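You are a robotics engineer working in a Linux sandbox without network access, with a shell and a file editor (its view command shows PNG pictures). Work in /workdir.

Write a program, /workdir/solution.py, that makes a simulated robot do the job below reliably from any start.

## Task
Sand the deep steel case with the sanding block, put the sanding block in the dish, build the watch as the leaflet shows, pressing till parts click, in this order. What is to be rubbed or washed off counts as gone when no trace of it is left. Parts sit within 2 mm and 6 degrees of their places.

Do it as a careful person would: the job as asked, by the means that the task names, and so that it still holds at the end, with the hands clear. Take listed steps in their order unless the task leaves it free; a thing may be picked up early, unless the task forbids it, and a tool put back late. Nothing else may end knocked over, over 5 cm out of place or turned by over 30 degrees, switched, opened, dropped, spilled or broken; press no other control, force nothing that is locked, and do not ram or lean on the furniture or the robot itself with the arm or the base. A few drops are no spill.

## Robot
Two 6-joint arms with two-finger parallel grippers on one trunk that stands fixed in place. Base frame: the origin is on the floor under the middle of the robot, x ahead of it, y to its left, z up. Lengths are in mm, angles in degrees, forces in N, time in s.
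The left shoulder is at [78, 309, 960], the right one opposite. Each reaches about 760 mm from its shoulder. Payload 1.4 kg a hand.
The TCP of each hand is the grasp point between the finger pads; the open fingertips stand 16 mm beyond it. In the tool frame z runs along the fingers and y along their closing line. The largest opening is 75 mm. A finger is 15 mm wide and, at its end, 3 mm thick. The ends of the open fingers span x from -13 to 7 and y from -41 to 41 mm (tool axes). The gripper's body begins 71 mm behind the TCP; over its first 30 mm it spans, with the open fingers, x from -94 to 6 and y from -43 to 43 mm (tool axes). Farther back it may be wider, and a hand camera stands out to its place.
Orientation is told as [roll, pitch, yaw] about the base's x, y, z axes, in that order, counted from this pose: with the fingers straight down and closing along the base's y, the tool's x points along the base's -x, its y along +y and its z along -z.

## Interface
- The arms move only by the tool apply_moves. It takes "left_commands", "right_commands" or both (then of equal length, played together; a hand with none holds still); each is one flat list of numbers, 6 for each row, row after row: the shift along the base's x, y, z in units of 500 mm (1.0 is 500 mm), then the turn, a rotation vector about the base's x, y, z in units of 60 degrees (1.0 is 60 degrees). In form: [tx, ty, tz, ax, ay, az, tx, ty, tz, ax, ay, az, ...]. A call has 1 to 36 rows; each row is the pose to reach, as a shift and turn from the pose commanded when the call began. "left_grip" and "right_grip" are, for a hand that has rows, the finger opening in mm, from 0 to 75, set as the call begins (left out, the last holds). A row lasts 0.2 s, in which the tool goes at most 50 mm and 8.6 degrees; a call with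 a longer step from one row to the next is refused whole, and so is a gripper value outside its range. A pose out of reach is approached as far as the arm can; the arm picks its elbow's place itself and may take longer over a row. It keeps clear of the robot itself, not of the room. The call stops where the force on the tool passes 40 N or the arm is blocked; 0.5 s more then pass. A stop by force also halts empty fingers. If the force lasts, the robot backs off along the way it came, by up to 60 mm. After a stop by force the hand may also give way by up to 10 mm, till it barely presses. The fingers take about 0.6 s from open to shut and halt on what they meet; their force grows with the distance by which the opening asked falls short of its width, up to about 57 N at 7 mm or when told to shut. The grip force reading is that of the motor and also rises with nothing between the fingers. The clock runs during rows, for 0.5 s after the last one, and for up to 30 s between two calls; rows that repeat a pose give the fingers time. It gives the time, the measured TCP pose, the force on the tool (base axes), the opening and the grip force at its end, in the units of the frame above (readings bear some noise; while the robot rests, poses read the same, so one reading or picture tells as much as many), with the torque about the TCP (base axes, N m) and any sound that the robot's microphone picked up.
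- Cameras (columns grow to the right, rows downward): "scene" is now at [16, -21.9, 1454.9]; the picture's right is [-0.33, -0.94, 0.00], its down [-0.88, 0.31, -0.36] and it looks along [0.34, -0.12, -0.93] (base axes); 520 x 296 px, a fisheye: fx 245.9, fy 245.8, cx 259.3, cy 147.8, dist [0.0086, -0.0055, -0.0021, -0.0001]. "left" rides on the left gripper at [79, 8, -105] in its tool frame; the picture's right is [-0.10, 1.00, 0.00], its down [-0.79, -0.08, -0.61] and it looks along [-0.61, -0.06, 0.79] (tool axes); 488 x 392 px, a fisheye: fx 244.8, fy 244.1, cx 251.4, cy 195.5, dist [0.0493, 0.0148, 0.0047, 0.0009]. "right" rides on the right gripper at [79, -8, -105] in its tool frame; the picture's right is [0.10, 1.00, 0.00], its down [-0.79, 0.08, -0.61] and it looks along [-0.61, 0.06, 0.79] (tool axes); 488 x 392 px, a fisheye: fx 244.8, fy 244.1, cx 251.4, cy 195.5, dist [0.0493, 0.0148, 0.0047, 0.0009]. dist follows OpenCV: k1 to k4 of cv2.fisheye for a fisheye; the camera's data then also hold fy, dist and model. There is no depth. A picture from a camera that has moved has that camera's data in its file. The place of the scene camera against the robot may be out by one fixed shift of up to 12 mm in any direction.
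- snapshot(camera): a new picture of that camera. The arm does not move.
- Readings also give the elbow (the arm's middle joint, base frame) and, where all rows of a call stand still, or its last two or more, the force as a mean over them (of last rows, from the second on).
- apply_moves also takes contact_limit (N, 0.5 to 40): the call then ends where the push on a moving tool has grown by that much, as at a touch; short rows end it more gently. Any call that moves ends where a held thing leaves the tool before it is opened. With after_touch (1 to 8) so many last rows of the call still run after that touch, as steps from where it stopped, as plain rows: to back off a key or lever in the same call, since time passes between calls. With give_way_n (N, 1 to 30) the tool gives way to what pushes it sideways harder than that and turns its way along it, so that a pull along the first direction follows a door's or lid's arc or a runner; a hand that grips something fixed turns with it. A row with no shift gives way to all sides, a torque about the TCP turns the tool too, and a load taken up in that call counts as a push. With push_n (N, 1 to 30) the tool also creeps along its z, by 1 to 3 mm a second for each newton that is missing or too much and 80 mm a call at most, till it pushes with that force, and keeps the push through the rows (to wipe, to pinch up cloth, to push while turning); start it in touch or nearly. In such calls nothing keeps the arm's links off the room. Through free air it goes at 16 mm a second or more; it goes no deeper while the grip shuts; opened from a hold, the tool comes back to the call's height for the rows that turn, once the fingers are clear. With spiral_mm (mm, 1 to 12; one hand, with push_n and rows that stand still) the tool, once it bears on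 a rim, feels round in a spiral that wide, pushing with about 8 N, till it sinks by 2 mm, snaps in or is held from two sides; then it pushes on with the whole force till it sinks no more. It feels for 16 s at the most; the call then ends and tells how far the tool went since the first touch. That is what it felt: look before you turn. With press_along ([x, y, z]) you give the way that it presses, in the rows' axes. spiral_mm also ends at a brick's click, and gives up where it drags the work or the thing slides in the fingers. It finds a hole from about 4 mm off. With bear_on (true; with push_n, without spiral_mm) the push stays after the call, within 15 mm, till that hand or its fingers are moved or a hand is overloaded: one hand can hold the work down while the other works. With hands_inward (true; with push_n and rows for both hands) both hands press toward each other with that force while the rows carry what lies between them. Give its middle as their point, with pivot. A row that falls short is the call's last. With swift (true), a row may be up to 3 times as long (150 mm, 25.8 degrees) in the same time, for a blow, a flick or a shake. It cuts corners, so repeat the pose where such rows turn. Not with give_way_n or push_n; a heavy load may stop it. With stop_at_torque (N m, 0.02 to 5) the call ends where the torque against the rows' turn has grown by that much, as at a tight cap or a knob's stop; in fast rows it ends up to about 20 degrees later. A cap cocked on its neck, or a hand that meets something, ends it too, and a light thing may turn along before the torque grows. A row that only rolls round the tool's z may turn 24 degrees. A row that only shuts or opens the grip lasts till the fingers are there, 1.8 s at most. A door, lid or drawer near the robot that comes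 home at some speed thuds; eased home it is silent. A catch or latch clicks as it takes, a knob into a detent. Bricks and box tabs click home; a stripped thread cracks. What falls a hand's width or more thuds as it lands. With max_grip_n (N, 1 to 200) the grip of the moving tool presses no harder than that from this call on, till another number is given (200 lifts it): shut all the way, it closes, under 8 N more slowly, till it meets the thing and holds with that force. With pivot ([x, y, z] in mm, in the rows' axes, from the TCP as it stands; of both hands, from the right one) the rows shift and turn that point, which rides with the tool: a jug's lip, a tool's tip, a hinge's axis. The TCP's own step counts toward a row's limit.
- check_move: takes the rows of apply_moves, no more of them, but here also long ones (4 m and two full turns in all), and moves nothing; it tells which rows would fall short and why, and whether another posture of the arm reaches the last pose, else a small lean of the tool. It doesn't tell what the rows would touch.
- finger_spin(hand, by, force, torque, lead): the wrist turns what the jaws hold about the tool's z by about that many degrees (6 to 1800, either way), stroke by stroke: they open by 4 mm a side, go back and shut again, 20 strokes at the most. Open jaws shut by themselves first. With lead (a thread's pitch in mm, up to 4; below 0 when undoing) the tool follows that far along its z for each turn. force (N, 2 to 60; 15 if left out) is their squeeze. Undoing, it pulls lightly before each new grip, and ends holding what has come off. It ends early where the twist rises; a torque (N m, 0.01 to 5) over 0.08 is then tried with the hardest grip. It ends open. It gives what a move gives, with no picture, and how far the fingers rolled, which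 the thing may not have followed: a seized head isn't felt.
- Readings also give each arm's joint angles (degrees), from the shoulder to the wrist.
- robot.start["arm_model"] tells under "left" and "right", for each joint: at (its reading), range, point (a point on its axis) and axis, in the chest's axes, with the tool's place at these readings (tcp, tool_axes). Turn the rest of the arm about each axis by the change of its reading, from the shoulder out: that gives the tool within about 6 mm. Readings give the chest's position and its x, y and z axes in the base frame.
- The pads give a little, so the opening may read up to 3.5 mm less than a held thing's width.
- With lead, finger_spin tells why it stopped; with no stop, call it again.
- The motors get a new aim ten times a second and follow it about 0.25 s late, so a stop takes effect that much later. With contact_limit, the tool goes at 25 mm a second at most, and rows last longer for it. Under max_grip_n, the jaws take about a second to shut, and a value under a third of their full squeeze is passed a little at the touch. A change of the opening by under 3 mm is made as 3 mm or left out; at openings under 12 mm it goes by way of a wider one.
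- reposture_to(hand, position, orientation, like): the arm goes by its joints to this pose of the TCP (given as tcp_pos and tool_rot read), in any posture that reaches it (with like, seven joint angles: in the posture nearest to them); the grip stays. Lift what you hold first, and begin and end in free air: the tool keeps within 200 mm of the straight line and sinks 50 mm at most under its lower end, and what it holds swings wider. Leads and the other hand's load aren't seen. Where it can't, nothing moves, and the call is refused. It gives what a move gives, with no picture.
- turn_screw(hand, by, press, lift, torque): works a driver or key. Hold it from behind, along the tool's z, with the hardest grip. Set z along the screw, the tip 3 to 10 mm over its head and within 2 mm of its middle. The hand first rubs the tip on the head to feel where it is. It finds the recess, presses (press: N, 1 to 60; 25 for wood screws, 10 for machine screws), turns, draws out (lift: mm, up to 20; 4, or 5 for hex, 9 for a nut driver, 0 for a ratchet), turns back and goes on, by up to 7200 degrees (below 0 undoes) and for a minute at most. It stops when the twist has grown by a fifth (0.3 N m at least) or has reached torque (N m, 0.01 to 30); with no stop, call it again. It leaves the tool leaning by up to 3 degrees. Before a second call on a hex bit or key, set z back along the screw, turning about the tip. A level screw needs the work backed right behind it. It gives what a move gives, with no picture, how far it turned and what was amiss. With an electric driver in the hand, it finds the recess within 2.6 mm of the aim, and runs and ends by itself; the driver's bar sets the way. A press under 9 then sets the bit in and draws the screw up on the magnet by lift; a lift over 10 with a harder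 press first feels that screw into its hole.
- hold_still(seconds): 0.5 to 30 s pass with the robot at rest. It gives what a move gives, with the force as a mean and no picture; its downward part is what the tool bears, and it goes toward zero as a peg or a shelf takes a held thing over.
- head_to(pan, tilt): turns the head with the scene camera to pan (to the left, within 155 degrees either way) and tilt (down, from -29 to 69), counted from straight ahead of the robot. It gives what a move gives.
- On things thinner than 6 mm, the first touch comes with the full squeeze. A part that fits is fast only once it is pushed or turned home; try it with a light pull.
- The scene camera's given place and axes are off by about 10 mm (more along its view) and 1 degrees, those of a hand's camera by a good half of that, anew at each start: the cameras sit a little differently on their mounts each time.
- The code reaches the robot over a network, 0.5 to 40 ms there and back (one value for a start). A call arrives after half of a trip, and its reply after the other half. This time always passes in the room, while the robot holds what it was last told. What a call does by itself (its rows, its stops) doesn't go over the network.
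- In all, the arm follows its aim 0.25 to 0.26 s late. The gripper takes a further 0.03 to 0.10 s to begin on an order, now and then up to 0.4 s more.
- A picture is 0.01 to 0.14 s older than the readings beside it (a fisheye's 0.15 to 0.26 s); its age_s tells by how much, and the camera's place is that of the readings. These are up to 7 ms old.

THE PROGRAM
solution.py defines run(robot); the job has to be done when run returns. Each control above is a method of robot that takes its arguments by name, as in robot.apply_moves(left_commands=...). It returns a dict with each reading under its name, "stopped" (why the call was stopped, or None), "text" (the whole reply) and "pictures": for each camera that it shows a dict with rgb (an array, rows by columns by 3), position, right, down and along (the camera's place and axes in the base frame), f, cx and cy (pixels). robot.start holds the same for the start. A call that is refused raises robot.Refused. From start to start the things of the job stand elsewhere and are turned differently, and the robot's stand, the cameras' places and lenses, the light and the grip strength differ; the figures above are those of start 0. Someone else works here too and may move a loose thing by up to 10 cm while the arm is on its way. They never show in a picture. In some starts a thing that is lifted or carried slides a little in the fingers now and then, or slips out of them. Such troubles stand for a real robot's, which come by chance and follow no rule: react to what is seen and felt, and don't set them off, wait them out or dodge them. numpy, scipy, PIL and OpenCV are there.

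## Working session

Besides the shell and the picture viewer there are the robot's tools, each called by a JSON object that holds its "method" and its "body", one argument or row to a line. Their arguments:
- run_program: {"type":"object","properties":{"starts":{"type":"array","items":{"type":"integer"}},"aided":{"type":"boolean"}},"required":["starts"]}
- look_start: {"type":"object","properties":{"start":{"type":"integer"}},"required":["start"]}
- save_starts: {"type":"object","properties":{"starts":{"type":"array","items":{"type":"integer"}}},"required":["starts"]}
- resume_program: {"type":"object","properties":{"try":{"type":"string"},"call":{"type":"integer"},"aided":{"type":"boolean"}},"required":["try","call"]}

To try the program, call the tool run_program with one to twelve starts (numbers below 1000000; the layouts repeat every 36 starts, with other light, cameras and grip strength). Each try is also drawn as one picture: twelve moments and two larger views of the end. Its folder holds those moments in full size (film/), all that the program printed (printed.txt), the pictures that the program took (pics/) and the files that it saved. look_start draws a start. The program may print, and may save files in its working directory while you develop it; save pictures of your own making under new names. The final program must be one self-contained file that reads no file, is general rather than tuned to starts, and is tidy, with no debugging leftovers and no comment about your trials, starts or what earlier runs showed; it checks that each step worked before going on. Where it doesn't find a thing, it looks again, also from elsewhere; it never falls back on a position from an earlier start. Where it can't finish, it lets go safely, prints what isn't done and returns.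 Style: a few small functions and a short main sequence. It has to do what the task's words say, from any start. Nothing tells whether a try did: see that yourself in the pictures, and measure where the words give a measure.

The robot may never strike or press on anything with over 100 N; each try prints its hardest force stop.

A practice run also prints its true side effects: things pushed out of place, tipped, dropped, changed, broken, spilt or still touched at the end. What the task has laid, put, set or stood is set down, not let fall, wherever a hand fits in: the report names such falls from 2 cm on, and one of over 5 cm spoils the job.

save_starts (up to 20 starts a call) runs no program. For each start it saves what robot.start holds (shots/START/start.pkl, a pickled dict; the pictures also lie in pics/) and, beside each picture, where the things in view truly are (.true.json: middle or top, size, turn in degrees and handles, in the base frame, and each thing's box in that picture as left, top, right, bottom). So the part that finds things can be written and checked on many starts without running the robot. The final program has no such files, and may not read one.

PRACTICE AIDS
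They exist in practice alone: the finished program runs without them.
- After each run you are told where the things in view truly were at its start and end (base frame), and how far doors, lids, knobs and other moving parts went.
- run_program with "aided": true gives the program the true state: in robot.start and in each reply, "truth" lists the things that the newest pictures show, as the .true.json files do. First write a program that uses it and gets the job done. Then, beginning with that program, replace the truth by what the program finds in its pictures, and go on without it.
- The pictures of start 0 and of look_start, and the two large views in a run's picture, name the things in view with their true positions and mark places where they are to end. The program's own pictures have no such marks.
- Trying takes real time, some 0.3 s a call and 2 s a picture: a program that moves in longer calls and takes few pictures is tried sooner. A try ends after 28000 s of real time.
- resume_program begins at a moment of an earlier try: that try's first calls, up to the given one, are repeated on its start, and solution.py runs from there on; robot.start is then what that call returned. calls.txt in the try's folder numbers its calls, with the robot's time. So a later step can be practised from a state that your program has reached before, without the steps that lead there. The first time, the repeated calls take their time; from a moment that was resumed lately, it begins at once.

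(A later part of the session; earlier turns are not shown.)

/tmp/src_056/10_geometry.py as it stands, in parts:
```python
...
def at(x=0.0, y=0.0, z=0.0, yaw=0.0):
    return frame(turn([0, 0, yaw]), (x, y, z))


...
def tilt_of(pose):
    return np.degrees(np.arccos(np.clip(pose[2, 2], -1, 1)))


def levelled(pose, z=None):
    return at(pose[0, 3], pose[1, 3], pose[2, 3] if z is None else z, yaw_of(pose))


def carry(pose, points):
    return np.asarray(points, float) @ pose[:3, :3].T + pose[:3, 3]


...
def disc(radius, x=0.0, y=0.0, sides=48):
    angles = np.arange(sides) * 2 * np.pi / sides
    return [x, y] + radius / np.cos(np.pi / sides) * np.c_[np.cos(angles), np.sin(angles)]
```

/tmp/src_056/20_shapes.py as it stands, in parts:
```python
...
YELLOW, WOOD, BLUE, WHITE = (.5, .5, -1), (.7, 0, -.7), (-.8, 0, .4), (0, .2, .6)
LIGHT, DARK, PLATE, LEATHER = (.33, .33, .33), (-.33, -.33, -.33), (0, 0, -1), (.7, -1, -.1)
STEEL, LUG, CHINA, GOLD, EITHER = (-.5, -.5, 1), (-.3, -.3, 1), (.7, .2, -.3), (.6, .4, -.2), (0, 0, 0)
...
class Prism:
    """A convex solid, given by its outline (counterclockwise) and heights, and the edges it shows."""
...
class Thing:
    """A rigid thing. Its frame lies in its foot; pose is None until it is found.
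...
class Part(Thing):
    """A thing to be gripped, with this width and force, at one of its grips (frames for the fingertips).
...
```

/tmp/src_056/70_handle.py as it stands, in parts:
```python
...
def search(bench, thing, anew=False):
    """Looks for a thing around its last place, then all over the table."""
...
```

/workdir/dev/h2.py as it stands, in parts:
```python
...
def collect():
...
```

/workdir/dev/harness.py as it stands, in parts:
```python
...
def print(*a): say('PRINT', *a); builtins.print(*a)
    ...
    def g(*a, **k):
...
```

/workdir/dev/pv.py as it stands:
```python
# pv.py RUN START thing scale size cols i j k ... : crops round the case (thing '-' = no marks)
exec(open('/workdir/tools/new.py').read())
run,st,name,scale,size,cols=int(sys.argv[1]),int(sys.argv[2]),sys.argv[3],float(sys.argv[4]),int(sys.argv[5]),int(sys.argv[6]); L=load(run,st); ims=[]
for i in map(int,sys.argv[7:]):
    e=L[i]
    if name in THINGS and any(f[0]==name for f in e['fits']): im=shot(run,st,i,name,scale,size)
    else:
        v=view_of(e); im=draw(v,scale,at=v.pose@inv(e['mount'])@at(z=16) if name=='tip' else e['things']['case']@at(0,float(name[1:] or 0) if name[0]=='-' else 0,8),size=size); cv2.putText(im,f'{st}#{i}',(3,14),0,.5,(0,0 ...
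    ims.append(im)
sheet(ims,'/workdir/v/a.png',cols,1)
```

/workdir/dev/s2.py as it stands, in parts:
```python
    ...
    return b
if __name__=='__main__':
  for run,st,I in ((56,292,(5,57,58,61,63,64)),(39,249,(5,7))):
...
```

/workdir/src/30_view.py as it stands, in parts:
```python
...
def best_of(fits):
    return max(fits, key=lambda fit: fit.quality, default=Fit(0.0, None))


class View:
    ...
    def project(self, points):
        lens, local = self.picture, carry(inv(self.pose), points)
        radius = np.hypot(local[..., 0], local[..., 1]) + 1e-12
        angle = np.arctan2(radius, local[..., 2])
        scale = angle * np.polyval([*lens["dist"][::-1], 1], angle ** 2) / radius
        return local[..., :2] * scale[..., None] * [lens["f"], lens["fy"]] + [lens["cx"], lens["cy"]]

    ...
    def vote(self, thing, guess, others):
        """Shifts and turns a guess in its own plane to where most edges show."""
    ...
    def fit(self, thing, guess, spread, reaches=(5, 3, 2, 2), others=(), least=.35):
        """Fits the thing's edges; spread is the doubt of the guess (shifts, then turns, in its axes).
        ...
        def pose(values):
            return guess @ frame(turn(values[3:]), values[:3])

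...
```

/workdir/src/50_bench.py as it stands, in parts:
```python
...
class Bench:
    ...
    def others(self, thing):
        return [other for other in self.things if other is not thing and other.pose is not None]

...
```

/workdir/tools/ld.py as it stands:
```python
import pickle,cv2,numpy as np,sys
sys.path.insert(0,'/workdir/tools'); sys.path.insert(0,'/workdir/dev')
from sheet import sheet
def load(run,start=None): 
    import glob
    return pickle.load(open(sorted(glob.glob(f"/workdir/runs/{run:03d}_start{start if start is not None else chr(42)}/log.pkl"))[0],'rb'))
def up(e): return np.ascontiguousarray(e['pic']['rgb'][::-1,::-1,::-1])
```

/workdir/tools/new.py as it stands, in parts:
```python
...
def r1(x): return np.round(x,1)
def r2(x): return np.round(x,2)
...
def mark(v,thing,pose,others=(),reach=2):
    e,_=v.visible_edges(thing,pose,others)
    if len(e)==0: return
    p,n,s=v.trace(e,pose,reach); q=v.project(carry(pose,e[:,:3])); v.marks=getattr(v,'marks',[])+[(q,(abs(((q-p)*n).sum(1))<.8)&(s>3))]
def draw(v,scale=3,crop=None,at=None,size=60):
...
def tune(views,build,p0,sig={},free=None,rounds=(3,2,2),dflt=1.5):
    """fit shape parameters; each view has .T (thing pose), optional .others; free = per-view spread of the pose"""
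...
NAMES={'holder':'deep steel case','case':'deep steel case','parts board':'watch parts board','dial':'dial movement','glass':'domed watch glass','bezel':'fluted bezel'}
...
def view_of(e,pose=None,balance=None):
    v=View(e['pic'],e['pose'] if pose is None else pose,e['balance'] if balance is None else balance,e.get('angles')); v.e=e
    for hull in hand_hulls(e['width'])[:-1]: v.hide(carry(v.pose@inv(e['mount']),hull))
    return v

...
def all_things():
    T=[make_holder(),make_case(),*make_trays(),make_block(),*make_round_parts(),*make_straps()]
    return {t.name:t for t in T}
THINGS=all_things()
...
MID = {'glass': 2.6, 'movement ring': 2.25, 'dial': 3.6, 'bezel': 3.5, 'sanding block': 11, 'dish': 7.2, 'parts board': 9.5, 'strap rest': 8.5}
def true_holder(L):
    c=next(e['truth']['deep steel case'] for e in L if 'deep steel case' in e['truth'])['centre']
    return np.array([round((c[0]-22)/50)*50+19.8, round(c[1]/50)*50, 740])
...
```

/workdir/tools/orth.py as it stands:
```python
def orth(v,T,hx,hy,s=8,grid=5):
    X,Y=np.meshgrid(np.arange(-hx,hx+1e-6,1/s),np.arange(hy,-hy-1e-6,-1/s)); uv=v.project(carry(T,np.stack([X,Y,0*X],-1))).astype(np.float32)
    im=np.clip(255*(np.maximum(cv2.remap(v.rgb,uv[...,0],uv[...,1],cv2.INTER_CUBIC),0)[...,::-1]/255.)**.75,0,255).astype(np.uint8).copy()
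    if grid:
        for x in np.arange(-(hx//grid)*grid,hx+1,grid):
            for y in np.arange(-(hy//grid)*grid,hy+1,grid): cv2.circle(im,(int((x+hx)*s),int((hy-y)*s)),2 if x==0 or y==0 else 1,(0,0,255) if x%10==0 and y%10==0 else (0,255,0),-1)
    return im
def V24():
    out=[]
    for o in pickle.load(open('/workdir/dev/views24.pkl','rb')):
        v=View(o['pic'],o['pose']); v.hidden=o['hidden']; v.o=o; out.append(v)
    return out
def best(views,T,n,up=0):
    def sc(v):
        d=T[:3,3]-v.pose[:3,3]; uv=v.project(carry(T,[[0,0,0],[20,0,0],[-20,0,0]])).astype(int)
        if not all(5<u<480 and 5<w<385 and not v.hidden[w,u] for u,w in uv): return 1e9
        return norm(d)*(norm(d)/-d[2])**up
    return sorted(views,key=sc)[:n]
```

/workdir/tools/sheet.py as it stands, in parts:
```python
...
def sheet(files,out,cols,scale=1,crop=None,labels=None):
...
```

```bash
cd /workdir && python3 dev/pv.py 057 292 bezel 4 55 3 45 46 47 48 49 50; grep 'detect bezel' runs/057_start292/log.txt | sed -n 2,12p | sed 's/  */ /g' | cut -c1-150; python3 - <<'E'
exec(open('/workdir/tools/new.py').read())
L=load(57,292)
for i in (48,49,50):
    e=L[i]; print(i,'held',r1(e['held'][:3,3]),[(r2(f[3]),r1((inv(f[1])@f[2])[:3,3]),r1((inv(e['pose']@inv(e['mount']))@f[2])[:3,3])) for f in e['fits'] if f[0]=='bezel'])
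E
```

```text
 300.6 detect bezel ok #25 0.67 q 0.76 next [] (-136.6 164.3 18.5 y1.8 t0.4) T[-136 163 17..24 y-93 t0] E[-0.8 1.3 2.0]
 460.1 detect bezel NO #43 0.31 q 0.46 next [] (-134.6 164.6 17.6 y1.8 t0.4) T[-136 163 17..24 y-93 t0] E[1.2 1.6 1.1]
 460.1 detect bezel any ok #43 0.50 q 0.63 next [0.21] (-135.1 165.7 18.7 y-0.2 t14.1) T[-136 163 17..24 y-93 t0] E[1.0 1.9 2.1]
 471.2 detect bezel ok #44 0.58 q 0.70 next [] (-136.2 166.6 17.1 y-0.2 t0.0) T[-136 163 17..24 y-93 t0] E[-0.4 3.6 0.6]
 471.2 detect bezel any ok #44 0.58 q 0.70 next [0.21] (-136.2 166.6 17.1 y-0.2 t0.1) T[-136 163 17..24 y-93 t0] E[-0.4 3.6 0.6]
 484.4 detect bezel NO #45 0.29 q 0.44 next [] (-133.7 166.0 17.5 y-0.2 t0.3) T[-136 163 17..24 y-93 t0] E[2.0 3.0 1.0]
 484.4 detect bezel any ok #45 0.65 q 0.75 next [0.27] (-136.9 166.9 17.5 y-0.0 t0.2) T[-136 163 17..24 y-93 t0] E[-1.1 3.9 1.0]
 491.4 detect bezel ok #46 0.52 q 0.64 next [] (-133.0 164.4 17.4 y0.0 t0.4) T[-136 163 17..24 y-93 t0] E[2.8 1.4 0.9]
 498.0 detect bezel ok #47 0.43 q 0.45 next [] (-133.4 164.3 17.3 y-0.0 t0.5) T[-136 163 17..24 y-93 t0] E[2.4 1.3 0.8]
 531.0 detect bezel ok #51 0.40 q 0.55 next [] (-2.2 2.5 37.0 y150.2 t0.2) T[1 -4 25..48 y56 t14] E[-3.4 6.5 3.5]
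 560.8 detect bezel any NO #55 0.38 q 0.53 next [0.17] (-8.2 -2.2 36.8 y150.2 t0.1) T[-3 -20 17..58 y57 t32] E[-5.4 17.8 3.3]
48 held [ 3.1 -0.  18.4] [(np.float64(0.29), array([0. , 0.3, 0.1]), array([ 3. , -0.3, 18.3])), (np.float64(0.48), array([0.3, 0.2, 0.3]), array([ 1.4,  1.4, 18.4]))]
49 held [ 3.1 -0.  18.4] [(np.float64(0.21), array([-0.2, -0. ,  0.2]), array([ 3. ,  0.1, 18.2])), (np.float64(0.47), array([-0. , -0.2,  0.2]), array([ 1.3,  1.8, 18.4]))]
50 held [ 3.1 -0.  18.4] [(np.float64(0.24), array([-0.3,  0.1,  0.2]), array([ 2.8,  0.1, 18.2])), (np.float64(0.49), array([-0. , -0.3,  0.5]), array([ 1.3,  1.9, 18.2]))]
```

View /workdir/v/a.png

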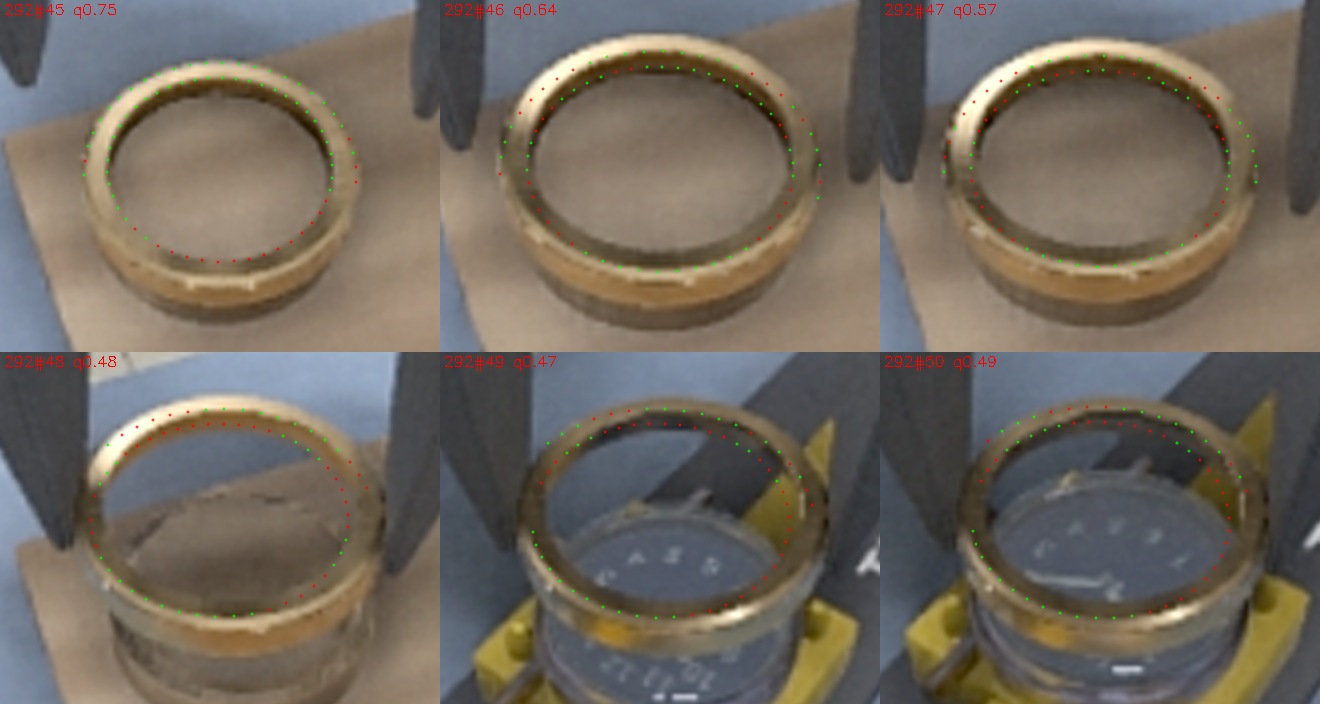

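```bash
cd /workdir && cat > dev/r1.py <<'E'
import re,glob,sys,numpy as np
R={}
for f in sorted(glob.glob('/workdir/runs/0[45]*_start*/log.txt')):
    if int(f.split('/')[-2][:3])<int(sys.argv[1]): continue
    name=None; seq=[]
    for l in open(f):
        m=re.search(r'> take (movement ring|dial|glass|bezel|buckle strap|tail strap|sanding block)',l)
        if m: name=m[1]; seq=[]
        m=re.search(r'look #(\d+).*holder (\S+) .*load q (\S+) d .* E\[(\S+) (\S+) ([^\s\]]+)',l)
        if m: seq.append((int(m[1]),float(m[2]),float(m[3]),np.hypot(float(m[4]),float(m[5])),float(m[6])))
        if '> let_go' in l and seq and name:
            R.setdefault(name,[]).append((f.split('/')[-2].replace('_start',':'),seq[1:])); seq=[]
for n,v in R.items():
    if n=='sanding block': continue
    last=np.array([s[-1][3] for _,s in v if s]); q=np.array([s[-1][2] for _,s in v if s]); z=np.array([s[-1][4] for _,s in v if s])
    print(n,len(last),'xy med %.1f  >1.8: %d  q med %.2f  z mean %.1f sd %.1f'%(np.median(last),(last>1.8).sum(),np.median(q),z.mean(),z.std()))
    for k,s in v:
        if s and max(a[3] for a in s if a[1]>.62 or 1)>2.2: print('    ',k,' '.join(f'#{a[0]} h{a[1]:.2f} q{a[2]:.2f} e{a[3]:.1f}' for a in s[:5]))
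E
python3 dev/r1.py 42
```

```text
movement ring 35 xy med 0.8  >1.8: 4  q med 0.63  z mean -0.4 sd 1.1
     051:306 #4 h0.96 q0.59 e2.4 #5 h0.93 q0.56 e3.0 #6 h0.95 q0.62 e2.1
     055:307 #24 h0.87 q0.50 e2.9 #25 h0.37 q0.77 e1.0
     056:305 #25 h0.93 q0.47 e2.5 #26 h0.90 q0.60 e1.7 #27 h0.93 q0.57 e1.5
     056:307 #18 h0.86 q0.71 e1.8 #19 h0.74 q0.79 e2.5
dial 30 xy med 0.5  >1.8: 1  q med 0.93  z mean 0.0 sd 0.9
     042:322 #32 h0.74 q0.96 e4.0 #33 h0.73 q0.97 e3.0 #34 h0.69 q0.96 e4.8 #35 h0.73 q0.96 e3.1
glass 37 xy med 0.6  >1.8: 8  q med 0.67  z mean -0.1 sd 0.8
     042:307 #51 h0.89 q0.41 e1.4 #52 h0.87 q0.69 e1.9 #53 h0.87 q0.67 e2.3
     052:307 #91 h0.74 q0.32 e1.0 #92 h0.06 q0.74 e2.3
     055:305 #45 h1.00 q0.03 e3.5 #46 h0.82 q0.54 e1.8
     055:305 #50 h0.97 q0.51 e2.1 #51 h0.98 q0.87 e2.7
     055:307 #57 h1.00 q0.64 e0.8 #58 h0.62 q0.66 e2.6
     055:307 #63 h0.94 q0.31 e2.8 #64 h0.92 q0.33 e2.2 #65 h0.91 q0.38 e2.6
     056:307 #44 h0.75 q0.61 e1.9 #45 h0.06 q0.78 e2.8
     057:305 #49 h0.95 q0.19 e3.5 #50 h0.37 q0.69 e2.1
buckle strap 37 xy med 1.1  >1.8: 5  q med 0.71  z mean -0.3 sd 1.3
     042:311 #12 h0.83 q0.70 e1.2 #13 h0.83 q0.71 e3.0
     055:291 #65 h0.97 q0.69 e1.8 #66 h0.96 q0.81 e2.7
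     055:320 #58 h0.62 q0.86 e3.6 #59 h0.63 q0.76 e2.7 #60 h0.67 q0.80 e2.6
     056:291 #64 h0.52 q0.66 e0.7 #65 h0.43 q0.58 e1.7 #66 h0.45 q0.62 e2.4 #67 h0.45 q0.62 e1.7
     057:291 #68 h0.92 q0.82 e1.6 #69 h0.82 q0.84 e2.5
bezel 32 xy med 0.9  >1.8: 8  q med 0.80  z mean 1.2 sd 5.4
     052:307 #108 h0.90 q0.76 e3.8 #109 h0.90 q0.79 e4.5 #110 h0.87 q0.82 e3.5
     055:293 #64 h0.92 q0.41 e1.9 #65 h0.92 q0.41 e3.4
     055:293 #116 h0.91 q0.48 e10.1 #117 h0.92 q0.47 e11.2 #118 h0.92 q0.48 e13.4
     055:293 #146 h0.91 q0.40 e30.1 #147 h0.90 q0.42 e33.3
     055:305 #67 h0.97 q0.69 e3.3 #68 h0.95 q0.91 e0.2 #69 h0.97 q0.91 e0.1
     055:305 #74 h0.90 q0.83 e3.0 #75 h0.91 q0.85 e2.8 #76 h0.91 q0.85 e2.9 #77 h1.00 q0.83 e3.3 #78 h1.00 q0.97 e3.4
     055:307 #75 h0.83 q0.49 e2.3 #76 h0.88 q0.46 e1.3 #77 h0.86 q0.54 e3.1 #78 h0.87 q0.62 e3.4
     056:307 #63 h0.90 q0.79 e2.2 #64 h0.90 q0.83 e2.7 #65 h0.90 q0.80 e2.1
     057:292 #49 h0.81 q0.47 e4.1 #50 h0.80 q0.49 e4.2
tail strap 22 xy med 1.4  >1.8: 8  q med 0.76  z mean -0.7 sd 1.2
     042:311 #75 h0.57 q0.78 e2.2 #76 h0.52 q0.79 e2.4
     052:293 #92 h0.76 q0.86 e0.7 #93 h0.66 q0.84 e1.6 #94 h0.67 q0.83 e2.3
     056:291 #117 h0.88 q0.67 e4.2 #118 h0.93 q0.72 e3.5 #119 h0.94 q0.74 e3.1
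     056:305 #90 h0.69 q0.82 e1.6 #91 h0.61 q0.76 e1.6 #92 h0.60 q0.75 e2.6
     056:307 #89 h0.69 q0.75 e2.9 #90 h0.61 q0.70 e3.2
```

```bash
cd /workdir && cat > dev/r2.py <<'E'
# data set of close views of the round parts, with the camera's pose from the holder fit alone
exec(open('/workdir/tools/new.py').read())
import gc
D=[]
for d in sorted(glob.glob('/workdir/runs/05[2567]_start*')+glob.glob('/workdir/runs/042_start*')):
    run,st=int(d.split('/')[-1][:3]),int(d.split('start')[1])
    try: L=load(run,st); H0=true_holder(L)
    except Exception as x: print(d,x); continue
    for i,e in enumerate(L):
        hf=[f for f in e['fits'] if f[0]=='holder']; H=e['things']['holder']
        if not hf or H is None: continue
        f=max(hf,key=lambda f:f[3]); tied=f[3]>.8
        cam=H@inv(f[2])@f[4] if tied else e['pose']
        for name in ('bezel','movement ring','glass','dial'):
            t=e['truth'].get(NAMES.get(name,name)); F=[g for g in e['fits'] if g[0]==name]
            if not F or not t or 'centre' not in t or t['tilt']>4: continue
            c=np.array(t['centre'])-H0+H[:3,3]; T=at(c[0],c[1],c[2]-MID[name])
            if norm(cam[:3,3]-c)>185: continue
            D.append(dict(key=(run,st,i),name=name,e={k:e[k] for k in ('pic','pose','balance','mount','width','load','held','things','angles','tag')},cam=cam,T=T,tied=tied,load=e['load']==name,fits=F,foot=t['foot_top_z'][0]-740))
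    del L; gc.collect()
pickle.dump(D,open('/tmp/round.pkl','wb'))
from collections import Counter
print(Counter((d['name'],d['load'],d['tied']) for d in D))
E
python3 dev/r2.py; ls -la /tmp/round.pkl; cat > dev/r3.py <<'E'
exec(open('/workdir/tools/new.py').read())
D=pickle.load(open('/tmp/round.pkl','rb'))
def vw(d):
    v=view_of(d['e'],d['cam']); v.d=d; return v
if __name__=='__main__':
    name=sys.argv[1]; S=[d for d in D if d['name']==name and d['tied'] and d['load']==int(sys.argv[2])]; ims=[]
    for d in S[::len(S)//12][:12]:
        v=vw(d); im=draw(v,3.5,at=d['T']@at(z=3),size=52); cv2.putText(im,str(d['key']),(3,14),0,.5,(0,0,255),1); ims.append(im)
    sheet(ims,'/workdir/v/a.png',4,1)
E
python3 dev/r3.py bezel 1
```

```text
Counter({('bezel', False, np.True_): 287, ('glass', False, np.True_): 213, ('dial', False, np.True_): 178, ('bezel', False, np.False_): 136, ('glass', False, np.False_): 133, ('glass', True, np.True_): 105, ('movement ring', True, np.True_): 104, ('bezel', True, np.True_): 100, ('dial', False, np.False_): 94, ('movement ring', False, np.True_): 87, ('dial', True, np.True_): 75, ('movement ring', False, np.False_): 61, ('dial', True, np.False_): 30, ('glass', True, np.False_): 28, ('movement ring', True, np.False_): 18, ('bezel', True, np.False_): 18})
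-rw-r--r-- 1 agent agent 662836307 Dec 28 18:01 /tmp/round.pkl
```

View /workdir/v/a.png

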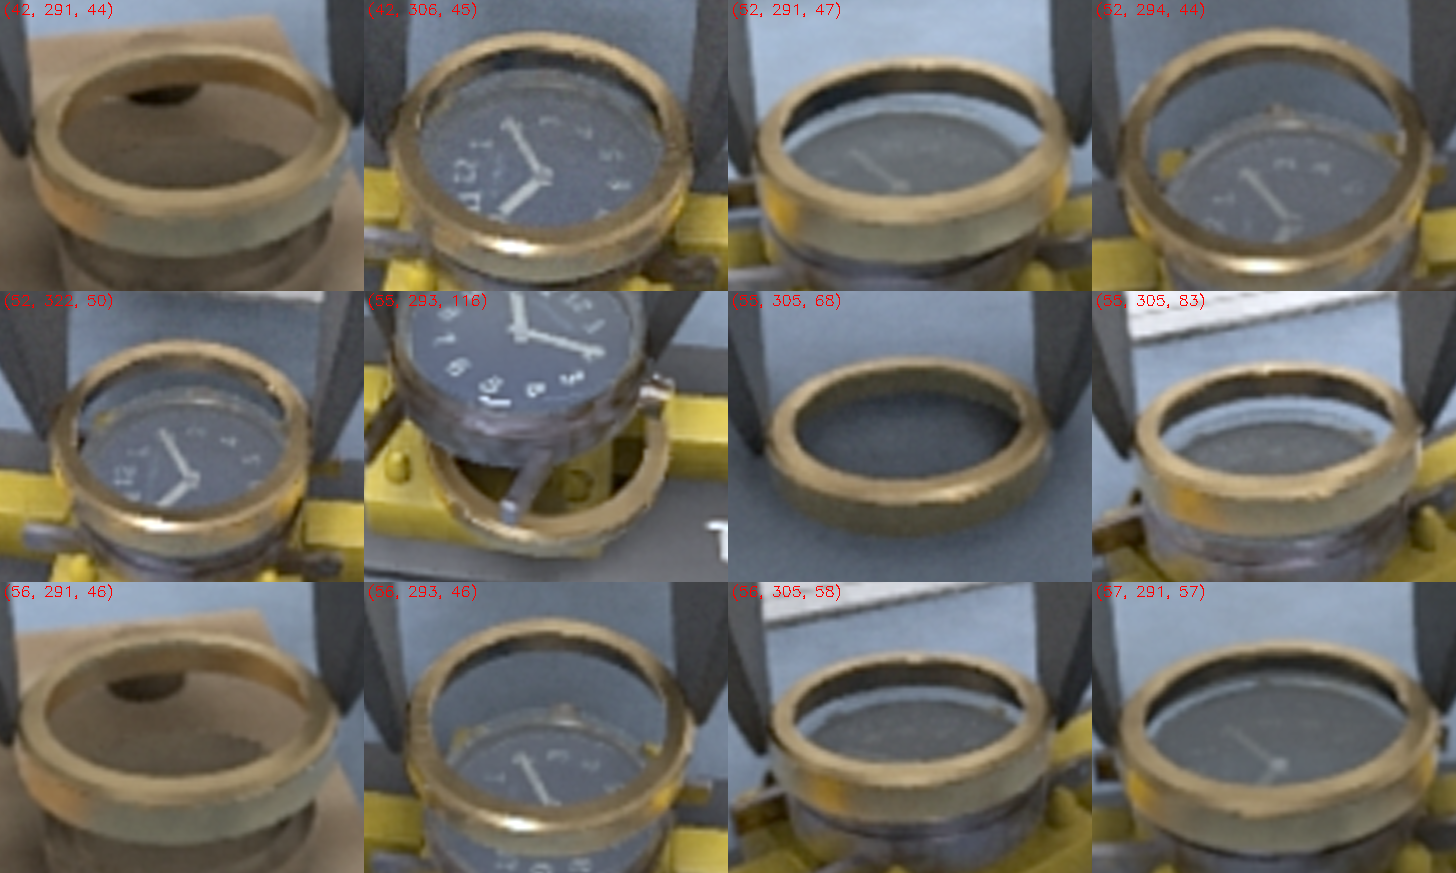

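```bash
cd /workdir && python3 - <<'E'
import pickle
D=pickle.load(open('/tmp/round.pkl','rb'))
for n in ('bezel','movement ring','glass','dial'): pickle.dump([d for d in D if d['name']==n],open(f'/tmp/round_{n.split()[-1]}.pkl','wb'))
E
rm /tmp/round.pkl; cat > dev/r3.py <<'E'
exec(open('/workdir/tools/new.py').read())
def data(n): return pickle.load(open(f'/tmp/round_{n}.pkl','rb'))
def vw(d):
    v=view_of(d['e'],d['cam']); v.d=d; v.dd=d; v.others=[]
    for n,p in d['e']['things'].items():
        if p is not None and n in ('holder','case','parts board'): t=all_things()[n]; t.pose=p; v.others.append(t)
    return v
def tube(inner,outer,foot,top):
    ring=disc(1,sides=12)
    return [Prism(np.array([inner*a,outer*a,outer*b,inner*b]),foot,top) for a,b in zip(ring,np.roll(ring,-1,0))]
E
cat > dev/r4.py <<'E'
exec(open('/workdir/dev/r3.py').read())
D=[d for d in data('bezel') if d['tied'] and d['foot']>12 and (d['load'] or d['foot']<19)]
V=[]
for d in D[::2]:
    v=vw(d); f=v.fit(THINGS['bezel'],d['T'],(1,1,1,.5,.5,.1),(3,2,2))
    if f.quality>.65: v.T=f.pose; V.append(v)
print(len(V))
def build(p):
    E=[prism_edges(disc(p['ro']),0,p['zo'],EITHER),prism_edges(disc(p['rc']),0,p['zc'],None,EITHER),prism_edges(disc(p['rb']),p['zb'],6,None,None,EITHER),
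       prism_edges(disc(p['ri'])[::-1],0,p['zi'],GOLD),prism_edges(disc(p['rj'])[::-1],0,p['zj'],None,GOLD),prism_edges(disc(p['rk'])[::-1],p['zk'],6,None,None,EITHER)]
    return Thing('b',[],E)
p0=dict(ro=22.7,zo=6.3,rc=22.7,zc=5.3,rb=22.7,zb=0.,ri=18.75,zi=6.8,rj=18.75,zj=6.8,rk=18.75,zk=3.)
import builtins
_pe=prism_edges
def prism_edges(o,*a,**k): return _pe(o,*a,gap=9)
p=tune(V,build,p0,dict(zo=.2,ro=.2),(.7,.7,.7,.7,.7,.1),(4,3,2,2))
sheet([draw(v,3.5,at=v.T@at(z=3),size=52) for v in V[::len(V)//8][:8]],'/workdir/v/a.png',4,1)
E
python3 dev/r4.py; grep -A5 'def disc' src/10*
```

```text
96
b 96 med 0.23 q 0.8 ro=22.08(0.04) zo=6.79(0.10) rc=22.76(0.05) zc=5.73(0.12) rb=23.26(0.04) zb=-0.32(0.12) ri=18.93(0.04) zi=6.91(0.12) rj=18.76(0.04) zj=6.57(0.10) rk=18.99(0.04) zk=1.60(0.11)
def disc(radius, x=0.0, y=0.0, sides=48):
    angles = np.arange(sides) * 2 * np.pi / sides
    return [x, y] + radius / np.cos(np.pi / sides) * np.c_[np.cos(angles), np.sin(angles)]
```

View /workdir/v/a.png

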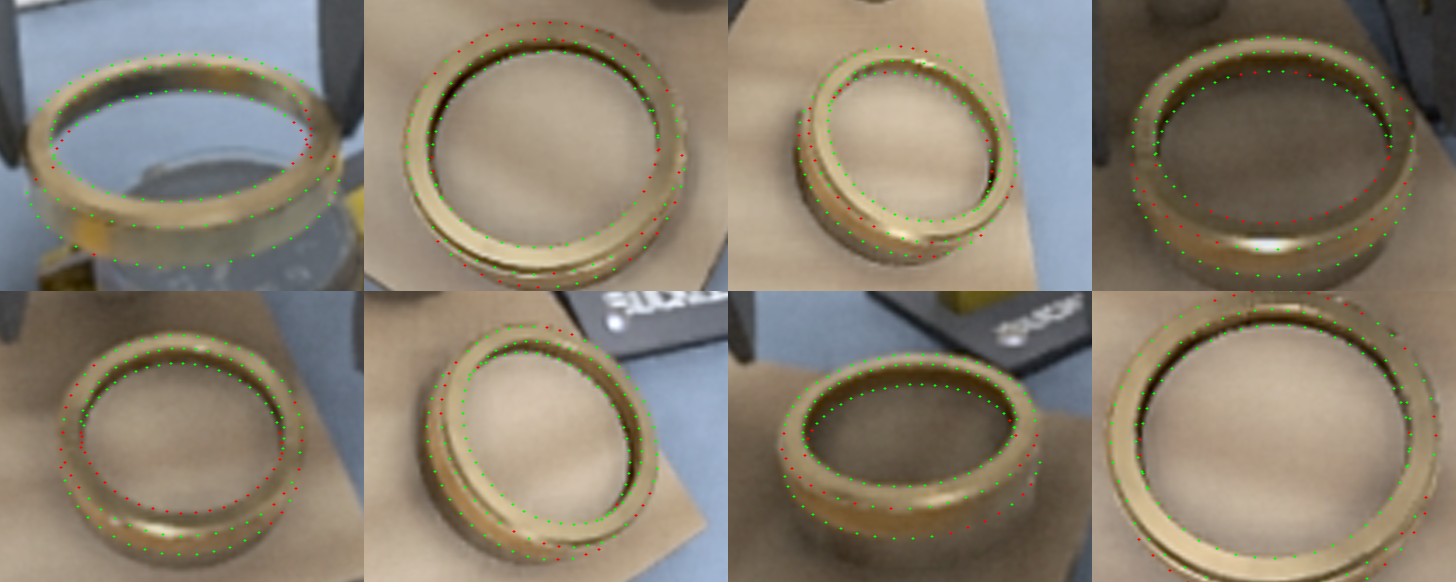

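```bash
cd /workdir && cat > dev/r5.py <<'E'
exec(open('/workdir/dev/r3.py').read())
def trial(D,models):
    rng=np.random.default_rng(0); R={k:[] for k in models}
    for d in D:
        v=vw(d); offs=[at(*rng.uniform(-4.5,4.5,2),rng.uniform(-1,1)) for _ in range(2)]
        for k,t in models.items():
            for o in offs:
                g=v.vote(t,d['T']@o,v.others); f=v.fit(t,g,(2,2,2.5,5,5,2) if d['load'] else (6,6,.5,1,1,5),(5,3,2,2) if d['load'] else (4,3,2,2),v.others)
                e=(f.pose-d['T'])[:3,3]; R[k].append((d['load'],f.quality,np.hypot(*e[:2]),e[2],tilt_of(f.pose),*d['key']))
    for k,r in R.items():
        r=np.array(r)
        for ld in (1,0):
            a=r[r[:,0]==ld]; bad=a[:,2]>2.5
            print(f'{k:10s}','held' if ld else 'lying',len(a),'bad %.3f'%bad.mean(),'q good',r2(np.percentile(a[~bad,1],[10,50])),'q bad',r2(np.percentile(a[bad,1],[50,90])) if bad.any() else '','xy %.2f z %.2f±%.2f tilt %.1f'%(np.median(a[~bad,2]),a[~bad,3].mean(),a[~bad,3].std(),np.median(a[~bad,4])))
    return R
if __name__=='__main__':
    D=[d for d in data('bezel') if d['tied'] and d['key'][:2]!=(55,293) and (d['load'] or d['foot']<19)]
    mk=lambda marks:Part('b',tube(19.6,22.4,0,5.4),marks,span=(7,7,0),width=45,grips=[])
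    M={'old':THINGS['bezel'],
       'six':mk([prism_edges(disc(22.9),0,5.8,EITHER,EITHER,EITHER),prism_edges(disc(18.85)[::-1],1.6,6.7,GOLD,GOLD,EITHER)]),
       'sixL':mk([prism_edges(disc(22.9),0,5.8,EITHER,LIGHT,EITHER),prism_edges(disc(18.85)[::-1],1.6,6.7,GOLD,GOLD,EITHER)]),
       'sixW':mk([prism_edges(disc(22.9),0,5.8,WOOD,None,WOOD),prism_edges(disc(18.85)[::-1],1.6,6.7,GOLD,GOLD,EITHER)]),
       'five':mk([prism_edges(disc(22.9),0,5.8,EITHER,None,EITHER),prism_edges(disc(18.85)[::-1],1.6,6.7,GOLD,GOLD,EITHER)]),
       'fiveD':mk([prism_edges(disc(22.9),0,5.8,EITHER,None,EITHER),prism_edges(disc(18.85)[::-1],1.6,6.7,GOLD,GOLD,DARK)]),
       'sixE':mk([prism_edges(disc(22.9),0,5.8,EITHER,EITHER,EITHER),prism_edges(disc(18.85)[::-1],1.6,6.7,EITHER,GOLD,EITHER)])}
    trial(D,M)
E
time python3 dev/r5.py
```

```text
old        held 186 bad 0.129 q good [0.67 0.81] q bad [0.65 0.82] xy 0.73 z -0.19±0.47 tilt 0.7
old        lying 362 bad 0.155 q good [0.58 0.74] q bad [0.61 0.83] xy 1.05 z 0.03±0.56 tilt 0.2
six        held 186 bad 0.081 q good [0.57 0.65] q bad [0.6  0.66] xy 0.83 z 0.15±0.58 tilt 0.9
six        lying 362 bad 0.152 q good [0.6  0.72] q bad [0.62 0.78] xy 0.96 z 0.08±0.55 tilt 0.3
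sixL       held 186 bad 0.054 q good [0.55 0.63] q bad [0.58 0.66] xy 0.81 z 0.11±0.56 tilt 0.8
sixL       lying 362 bad 0.146 q good [0.56 0.67] q bad [0.6  0.75] xy 0.98 z 0.10±0.56 tilt 0.4
sixW       held 186 bad 0.065 q good [0.5  0.63] q bad [0.55 0.62] xy 0.78 z -0.15±0.56 tilt 0.9
sixW       lying 362 bad 0.157 q good [0.56 0.69] q bad [0.52 0.73] xy 0.94 z 0.09±0.55 tilt 0.3
five       held 186 bad 0.059 q good [0.57 0.64] q bad [0.58 0.69] xy 0.79 z 0.14±0.52 tilt 1.1
five       lying 362 bad 0.141 q good [0.6  0.74] q bad [0.64 0.81] xy 0.94 z 0.10±0.55 tilt 0.4
fiveD      held 186 bad 0.086 q good [0.51 0.62] q bad [0.43 0.61] xy 0.80 z 0.14±0.53 tilt 1.1
fiveD      lying 362 bad 0.141 q good [0.6  0.73] q bad [0.62 0.78] xy 0.94 z 0.09±0.55 tilt 0.4
sixE       held 186 bad 0.054 q good [0.63 0.7 ] q bad [0.6  0.67] xy 0.81 z 0.22±0.54 tilt 0.7
sixE       lying 362 bad 0.135 q good [0.63 0.74] q bad [0.68 0.81] xy 0.99 z 0.08±0.55 tilt 0.3
real	1m56.200s
user	1m56.197s
sys	0m0.184s
```

```bash
cd /workdir && cat > dev/r6.py <<'E'
exec(open('/workdir/dev/r3.py').read())
def fit1(v,t,g,ld):
    g=v.vote(t,g,v.others); return v.fit(t,g,(2,2,2.5,5,5,2) if ld else (6,6,.5,1,1,5),(5,3,2,2) if ld else (4,3,2,2),v.others)
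def trial(D,models,ref,show=None):
    rng=np.random.default_rng(0); R={k:[] for k in models}; ims=[]
    for d in D:
        v=vw(d); ld=d['load']; T=d['T'] if d['tied'] else levelled(max(d['fits'],key=lambda f:f[3])[2],d['T'][2,3]) if not ld else max(d['fits'],key=lambda f:f[3])[2]
        r=best_of([fit1(v,models[ref],T,ld)]+[v.fit(models[ref],T@at(x,y),(2,2,.5,1,1,5),(3,2,2),v.others) for x,y in ((0,0),(3,0),(-3,0),(0,3),(0,-3))])
        offs=[at(*rng.uniform(-4.5,4.5,2),rng.uniform(-1,1)) for _ in range(2)]
        for k,t in models.items():
            for o in offs:
                f=fit1(v,t,r.pose@o,ld); e=norm(v.project(carry(f.pose,t.centre))-v.project(carry(r.pose,t.centre)))*norm(v.pose[:3,3]-r.pose[:3,3])/245
                R[k].append((ld,f.quality,e,*d['key']))
                if k==show and e>1.3 and len(ims)<12 and (not ims or last!=d['key']):
                    v.marks=[]; mark(v,t,f.pose,v.others); im=draw(v,3.5,at=r.pose@at(z=3),size=52); cv2.putText(im,f"{d['key']} q{f.quality:.2f}/{r.quality:.2f} e{e:.1f}",(3,14),0,.5,(0,0,255),1); ims.append(im); last=d['key']
    for k,r in R.items():
        r=np.array(r)
        for ld in (1,0):
            a=r[r[:,0]==ld]; bad=a[:,2]>1.3
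            print(f'{k:10s}','held' if ld else 'lying',len(a),'bad %.3f'%bad.mean(),'q good',r2(np.percentile(a[~bad,1],[10,50])),'q bad',r2(np.percentile(a[bad,1],[50,90])) if bad.any() else '','e %.2f'%np.median(a[~bad,2]))
    if ims: sheet(ims,'/workdir/v/a.png',4,1)
if __name__=='__main__':
    D=[d for d in data('bezel') if d['key'][:2]!=(55,293) and (d['load'] or d['foot']<19)]
    mk=lambda marks:Part('b',tube(19.6,22.4,0,5.4),marks,span=(7,7,0),width=45,grips=[])
    M={'old':THINGS['bezel'],
       'six':mk([prism_edges(disc(22.9),0,5.8,EITHER,EITHER,EITHER),prism_edges(disc(18.85)[::-1],1.6,6.7,GOLD,GOLD,EITHER)]),
       'five':mk([prism_edges(disc(22.9),0,5.8,EITHER,None,EITHER),prism_edges(disc(18.85)[::-1],1.6,6.7,GOLD,GOLD,EITHER)]),
       'sixE':mk([prism_edges(disc(22.9),0,5.8,EITHER,EITHER,EITHER),prism_edges(disc(18.85)[::-1],1.6,6.7,EITHER,GOLD,EITHER)])}
    trial(D,M,'sixE','sixE')
E
time python3 dev/r6.py
```

```text
old        held 220 bad 0.114 q good [0.65 0.78] q bad [0.61 0.76] e 0.17
old        lying 608 bad 0.123 q good [0.58 0.74] q bad [0.49 0.61] e 0.25
six        held 220 bad 0.000 q good [0.56 0.65] q bad  e 0.09
six        lying 608 bad 0.048 q good [0.57 0.7 ] q bad [0.41 0.58] e 0.10
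five       held 220 bad 0.009 q good [0.56 0.65] q bad [0.49 0.55] e 0.20
five       lying 608 bad 0.051 q good [0.56 0.72] q bad [0.39 0.56] e 0.16
sixE       held 220 bad 0.005 q good [0.64 0.7 ] q bad [0.56 0.56] e 0.03
sixE       lying 608 bad 0.041 q good [0.61 0.73] q bad [0.45 0.58] e 0.06
real	2m37.202s
user	2m37.162s
sys	0m0.204s
```

View /workdir/v/a.png

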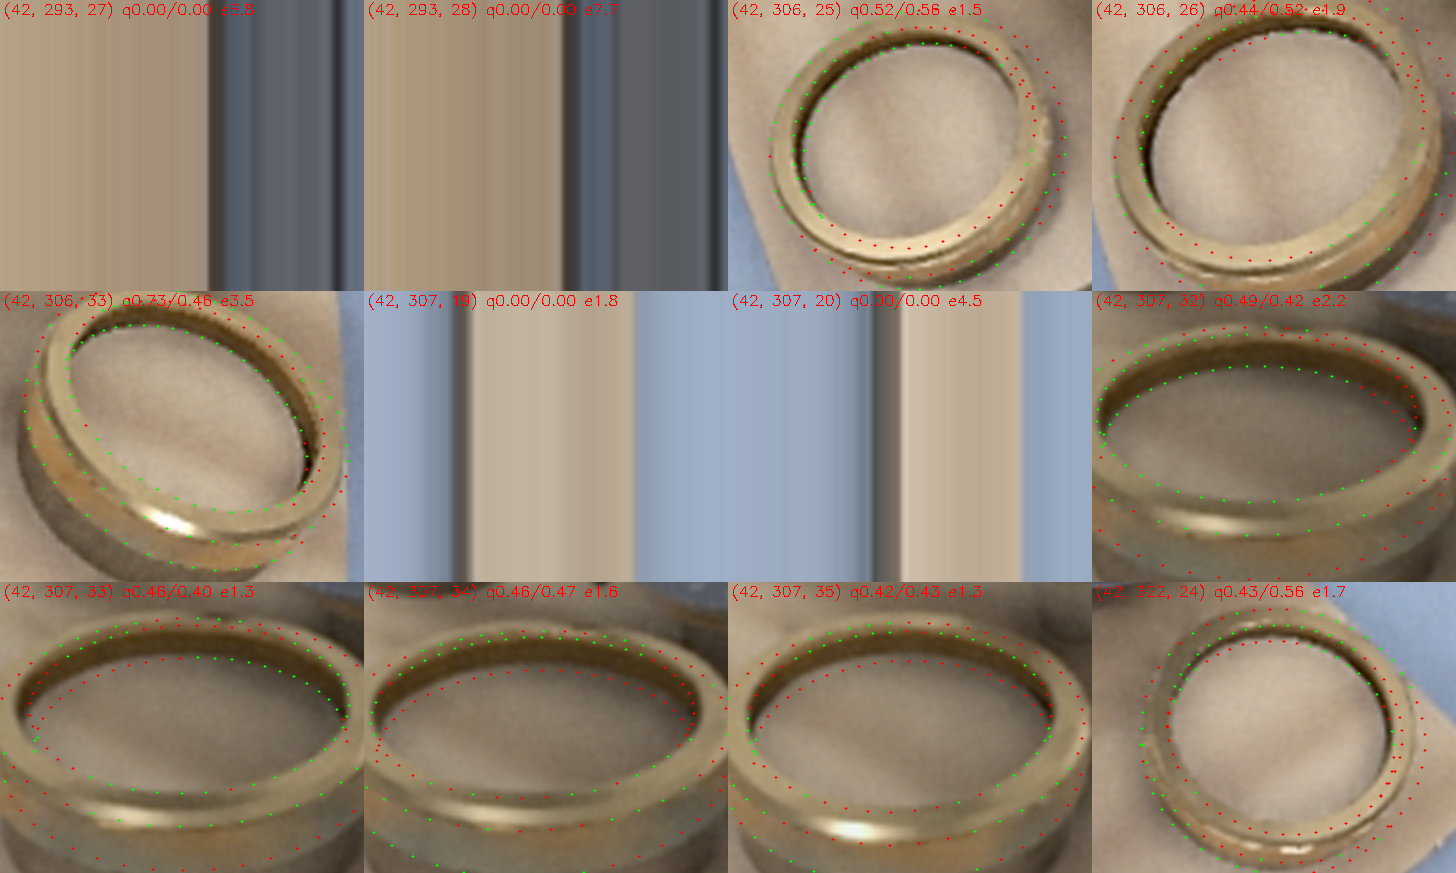

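```bash
cd /workdir && cat > dev/r7.py <<'E'
exec(open('/workdir/dev/r3.py').read())
name=sys.argv[1]; D=[d for d in data(name) if d['tied']]; ims=[]; t=THINGS[{'ring':'movement ring'}.get(name,name)]
for S,n in (([d for d in D if d['load']],8),([d for d in D if not d['load']],4)):
  for d in S[::len(S)//n][:n]:
    v=vw(d); f=v.fit(t,d['T'],(1,1,1,.5,.5,.1),(3,2,2),v.others); mark(v,t,f.pose,v.others); im=draw(v,3.5,at=d['T']@at(z=3),size=52); cv2.putText(im,str(d['key'])+f' q{f.quality:.2f}',(3,14),0,.5,(0,0,255),1); ims.append(im)
sheet(ims,'/workdir/v/b.png',4,1)
E
python3 dev/r7.py ring
```

```text
(no output)
```

View /workdir/v/b.png

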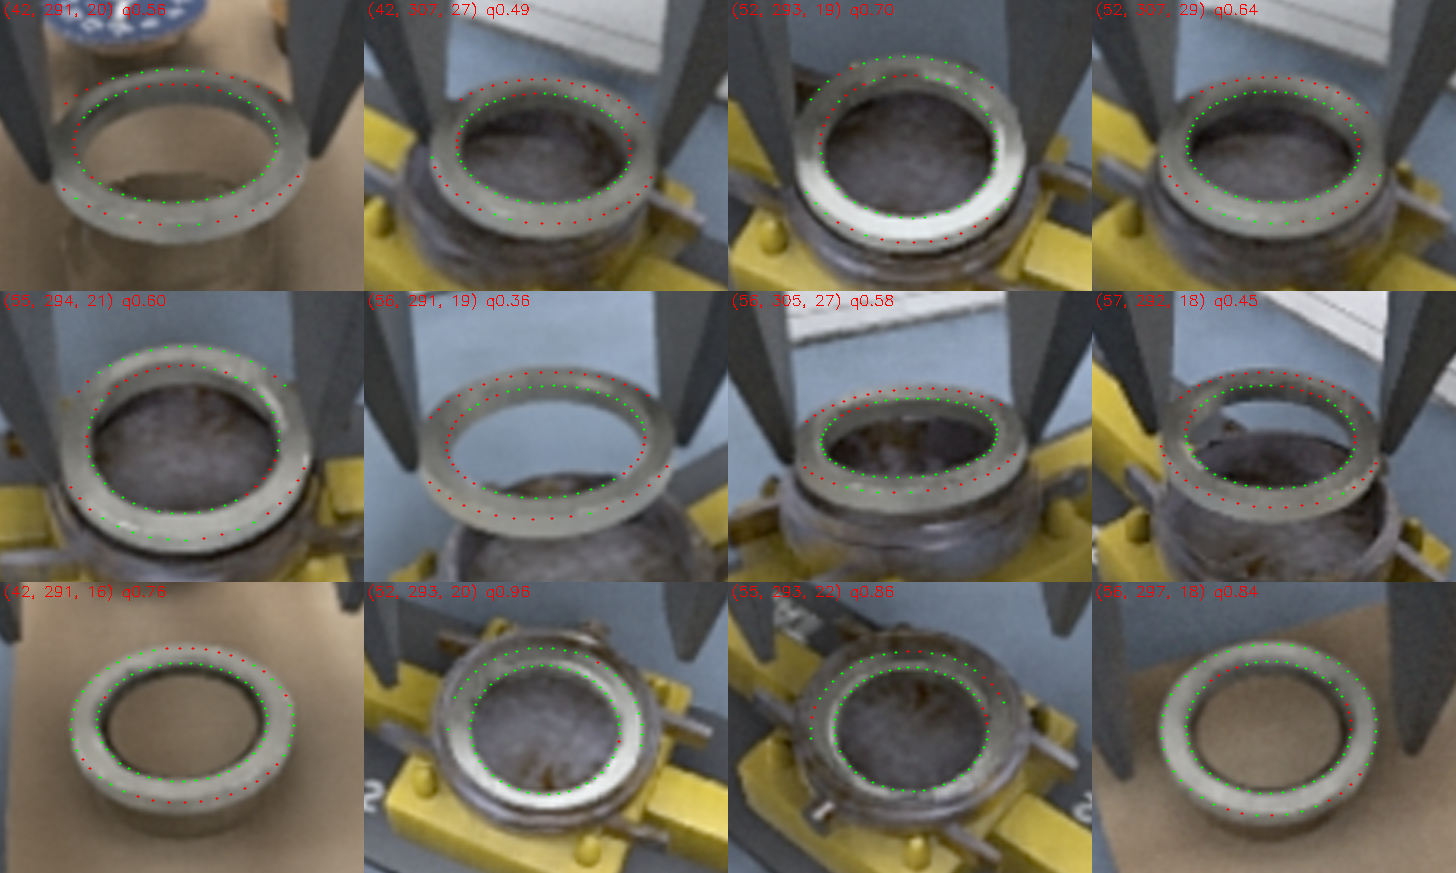

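```bash
cd /workdir && cat > dev/r8.py <<'E'
__name__='x'; exec(open('/workdir/dev/r6.py').read())
def central(d):
    p=view_of(d['e'],d['cam']).project(d['T'][:3,3]); return 120<p[0]<380 and 40<p[1]<300
D=[d for d in data('ring') if central(d)]; V=[]
for d in [d for d in D if d['tied'] and (d['load'] or d['foot']<19)]:
    v=vw(d); f=v.fit(THINGS['movement ring'],d['T'],(1,1,1,.5,.5,.1),(3,2,2))
    if f.quality>.55: v.T=f.pose; V.append(v)
def build(p):
    pe=lambda *a:prism_edges(*a,gap=9)
    return Thing('b',[],[pe(disc(p['ro']),0,p['zo'],EITHER),pe(disc(p['rb']),p['zb'],6,None,None,EITHER),
       pe(disc(p['ri'])[::-1],0,p['zi'],EITHER),pe(disc(p['rj'])[::-1],0,p['zj'],None,WHITE),pe(disc(p['rk'])[::-1],p['zk'],6,None,None,EITHER)])
p=tune(V,build,dict(ro=18.5,zo=4.3,rb=18.5,zb=0.,ri=14.35,zi=4.3,rj=14.35,zj=4.3,rk=14.35,zk=0.),dict(zo=.2,ro=.2,zb=.3),(.7,.7,.7,.7,.7,.1),(4,3,2,2))
mk=lambda marks:Part('b',tube(15,18.1,0,3.9),marks,span=(7,7,0),width=45,grips=[])
O=lambda *c:prism_edges(disc(18.55),0,4.2,*c); I=lambda *c:prism_edges(disc(14.35)[::-1],0,4.2,*c); GREEN=(.2,.6,-.8)
M={'old':THINGS['movement ring'],'E':mk([O(EITHER,None,EITHER),I(EITHER,WHITE,EITHER)]),'Ec':mk([O(EITHER,LIGHT,EITHER),I(EITHER,LIGHT,EITHER)]),
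   'W':mk([O(EITHER,None,EITHER),I(WHITE,WHITE,EITHER)]),'nc':mk([O(EITHER,None,EITHER),I(EITHER,None,EITHER)])}
def trial2(S,tag):
    print(tag,len(S)); 
    if any(d['load'] for d in S): trial(S,M,'E','E')
trial([d for d in D if d['load'] or d['foot']<19],M,'E','E')
print('in the case')
S=[d for d in D if not d['load'] and d['foot']>19]; S[0]=dict(S[0],load=True); trial(S,M,'old')
E
time python3 dev/r8.py
```

```text
b 102 med 0.18 q 0.85 ro=18.72(0.04) zo=4.61(0.10) rb=18.53(0.04) zb=0.54(0.11) ri=14.48(0.04) zi=3.90(0.11) rj=14.16(0.04) zj=3.87(0.10) rk=14.33(0.04) zk=0.25(0.11)
old        held 244 bad 0.094 q good [0.45 0.58] q bad [0.36 0.49] e 0.26
old        lying 200 bad 0.010 q good [0.57 0.7 ] q bad [0.57 0.58] e 0.23
E          held 244 bad 0.000 q good [0.6  0.71] q bad  e 0.03
E          lying 200 bad 0.020 q good [0.48 0.63] q bad [0.44 0.51] e 0.07
Ec         held 244 bad 0.000 q good [0.55 0.67] q bad  e 0.07
Ec         lying 200 bad 0.010 q good [0.55 0.66] q bad [0.48 0.48] e 0.18
W          held 244 bad 0.000 q good [0.59 0.7 ] q bad  e 0.04
W          lying 200 bad 0.015 q good [0.48 0.63] q bad [0.43 0.45] e 0.07
nc         held 244 bad 0.008 q good [0.72 0.81] q bad [0.59 0.69] e 0.06
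nc         lying 200 bad 0.135 q good [0.47 0.68] q bad [0.59 0.68] e 0.37
in the case
old        held 2 bad 0.000 q good [0.76 0.83] q bad  e 0.30
old        lying 94 bad 0.011 q good [0.69 0.82] q bad [0.45 0.45] e 0.06
E          held 2 bad 0.000 q good [0.65 0.7 ] q bad  e 0.34
E          lying 94 bad 0.000 q good [0.61 0.74] q bad  e 0.11
Ec         held 2 bad 0.000 q good [0.65 0.71] q bad  e 0.35
Ec         lying 94 bad 0.011 q good [0.6  0.73] q bad [0.42 0.42] e 0.13
W          held 2 bad 0.000 q good [0.64 0.7 ] q bad  e 0.35
W          lying 94 bad 0.000 q good [0.61 0.72] q bad  e 0.11
nc         held 2 bad 0.000 q good [0.75 0.76] q bad  e 0.10
nc         lying 94 bad 0.138 q good [0.65 0.74] q bad [0.57 0.72] e 0.22
real	2m25.789s
user	2m25.763s
sys	0m0.208s
```

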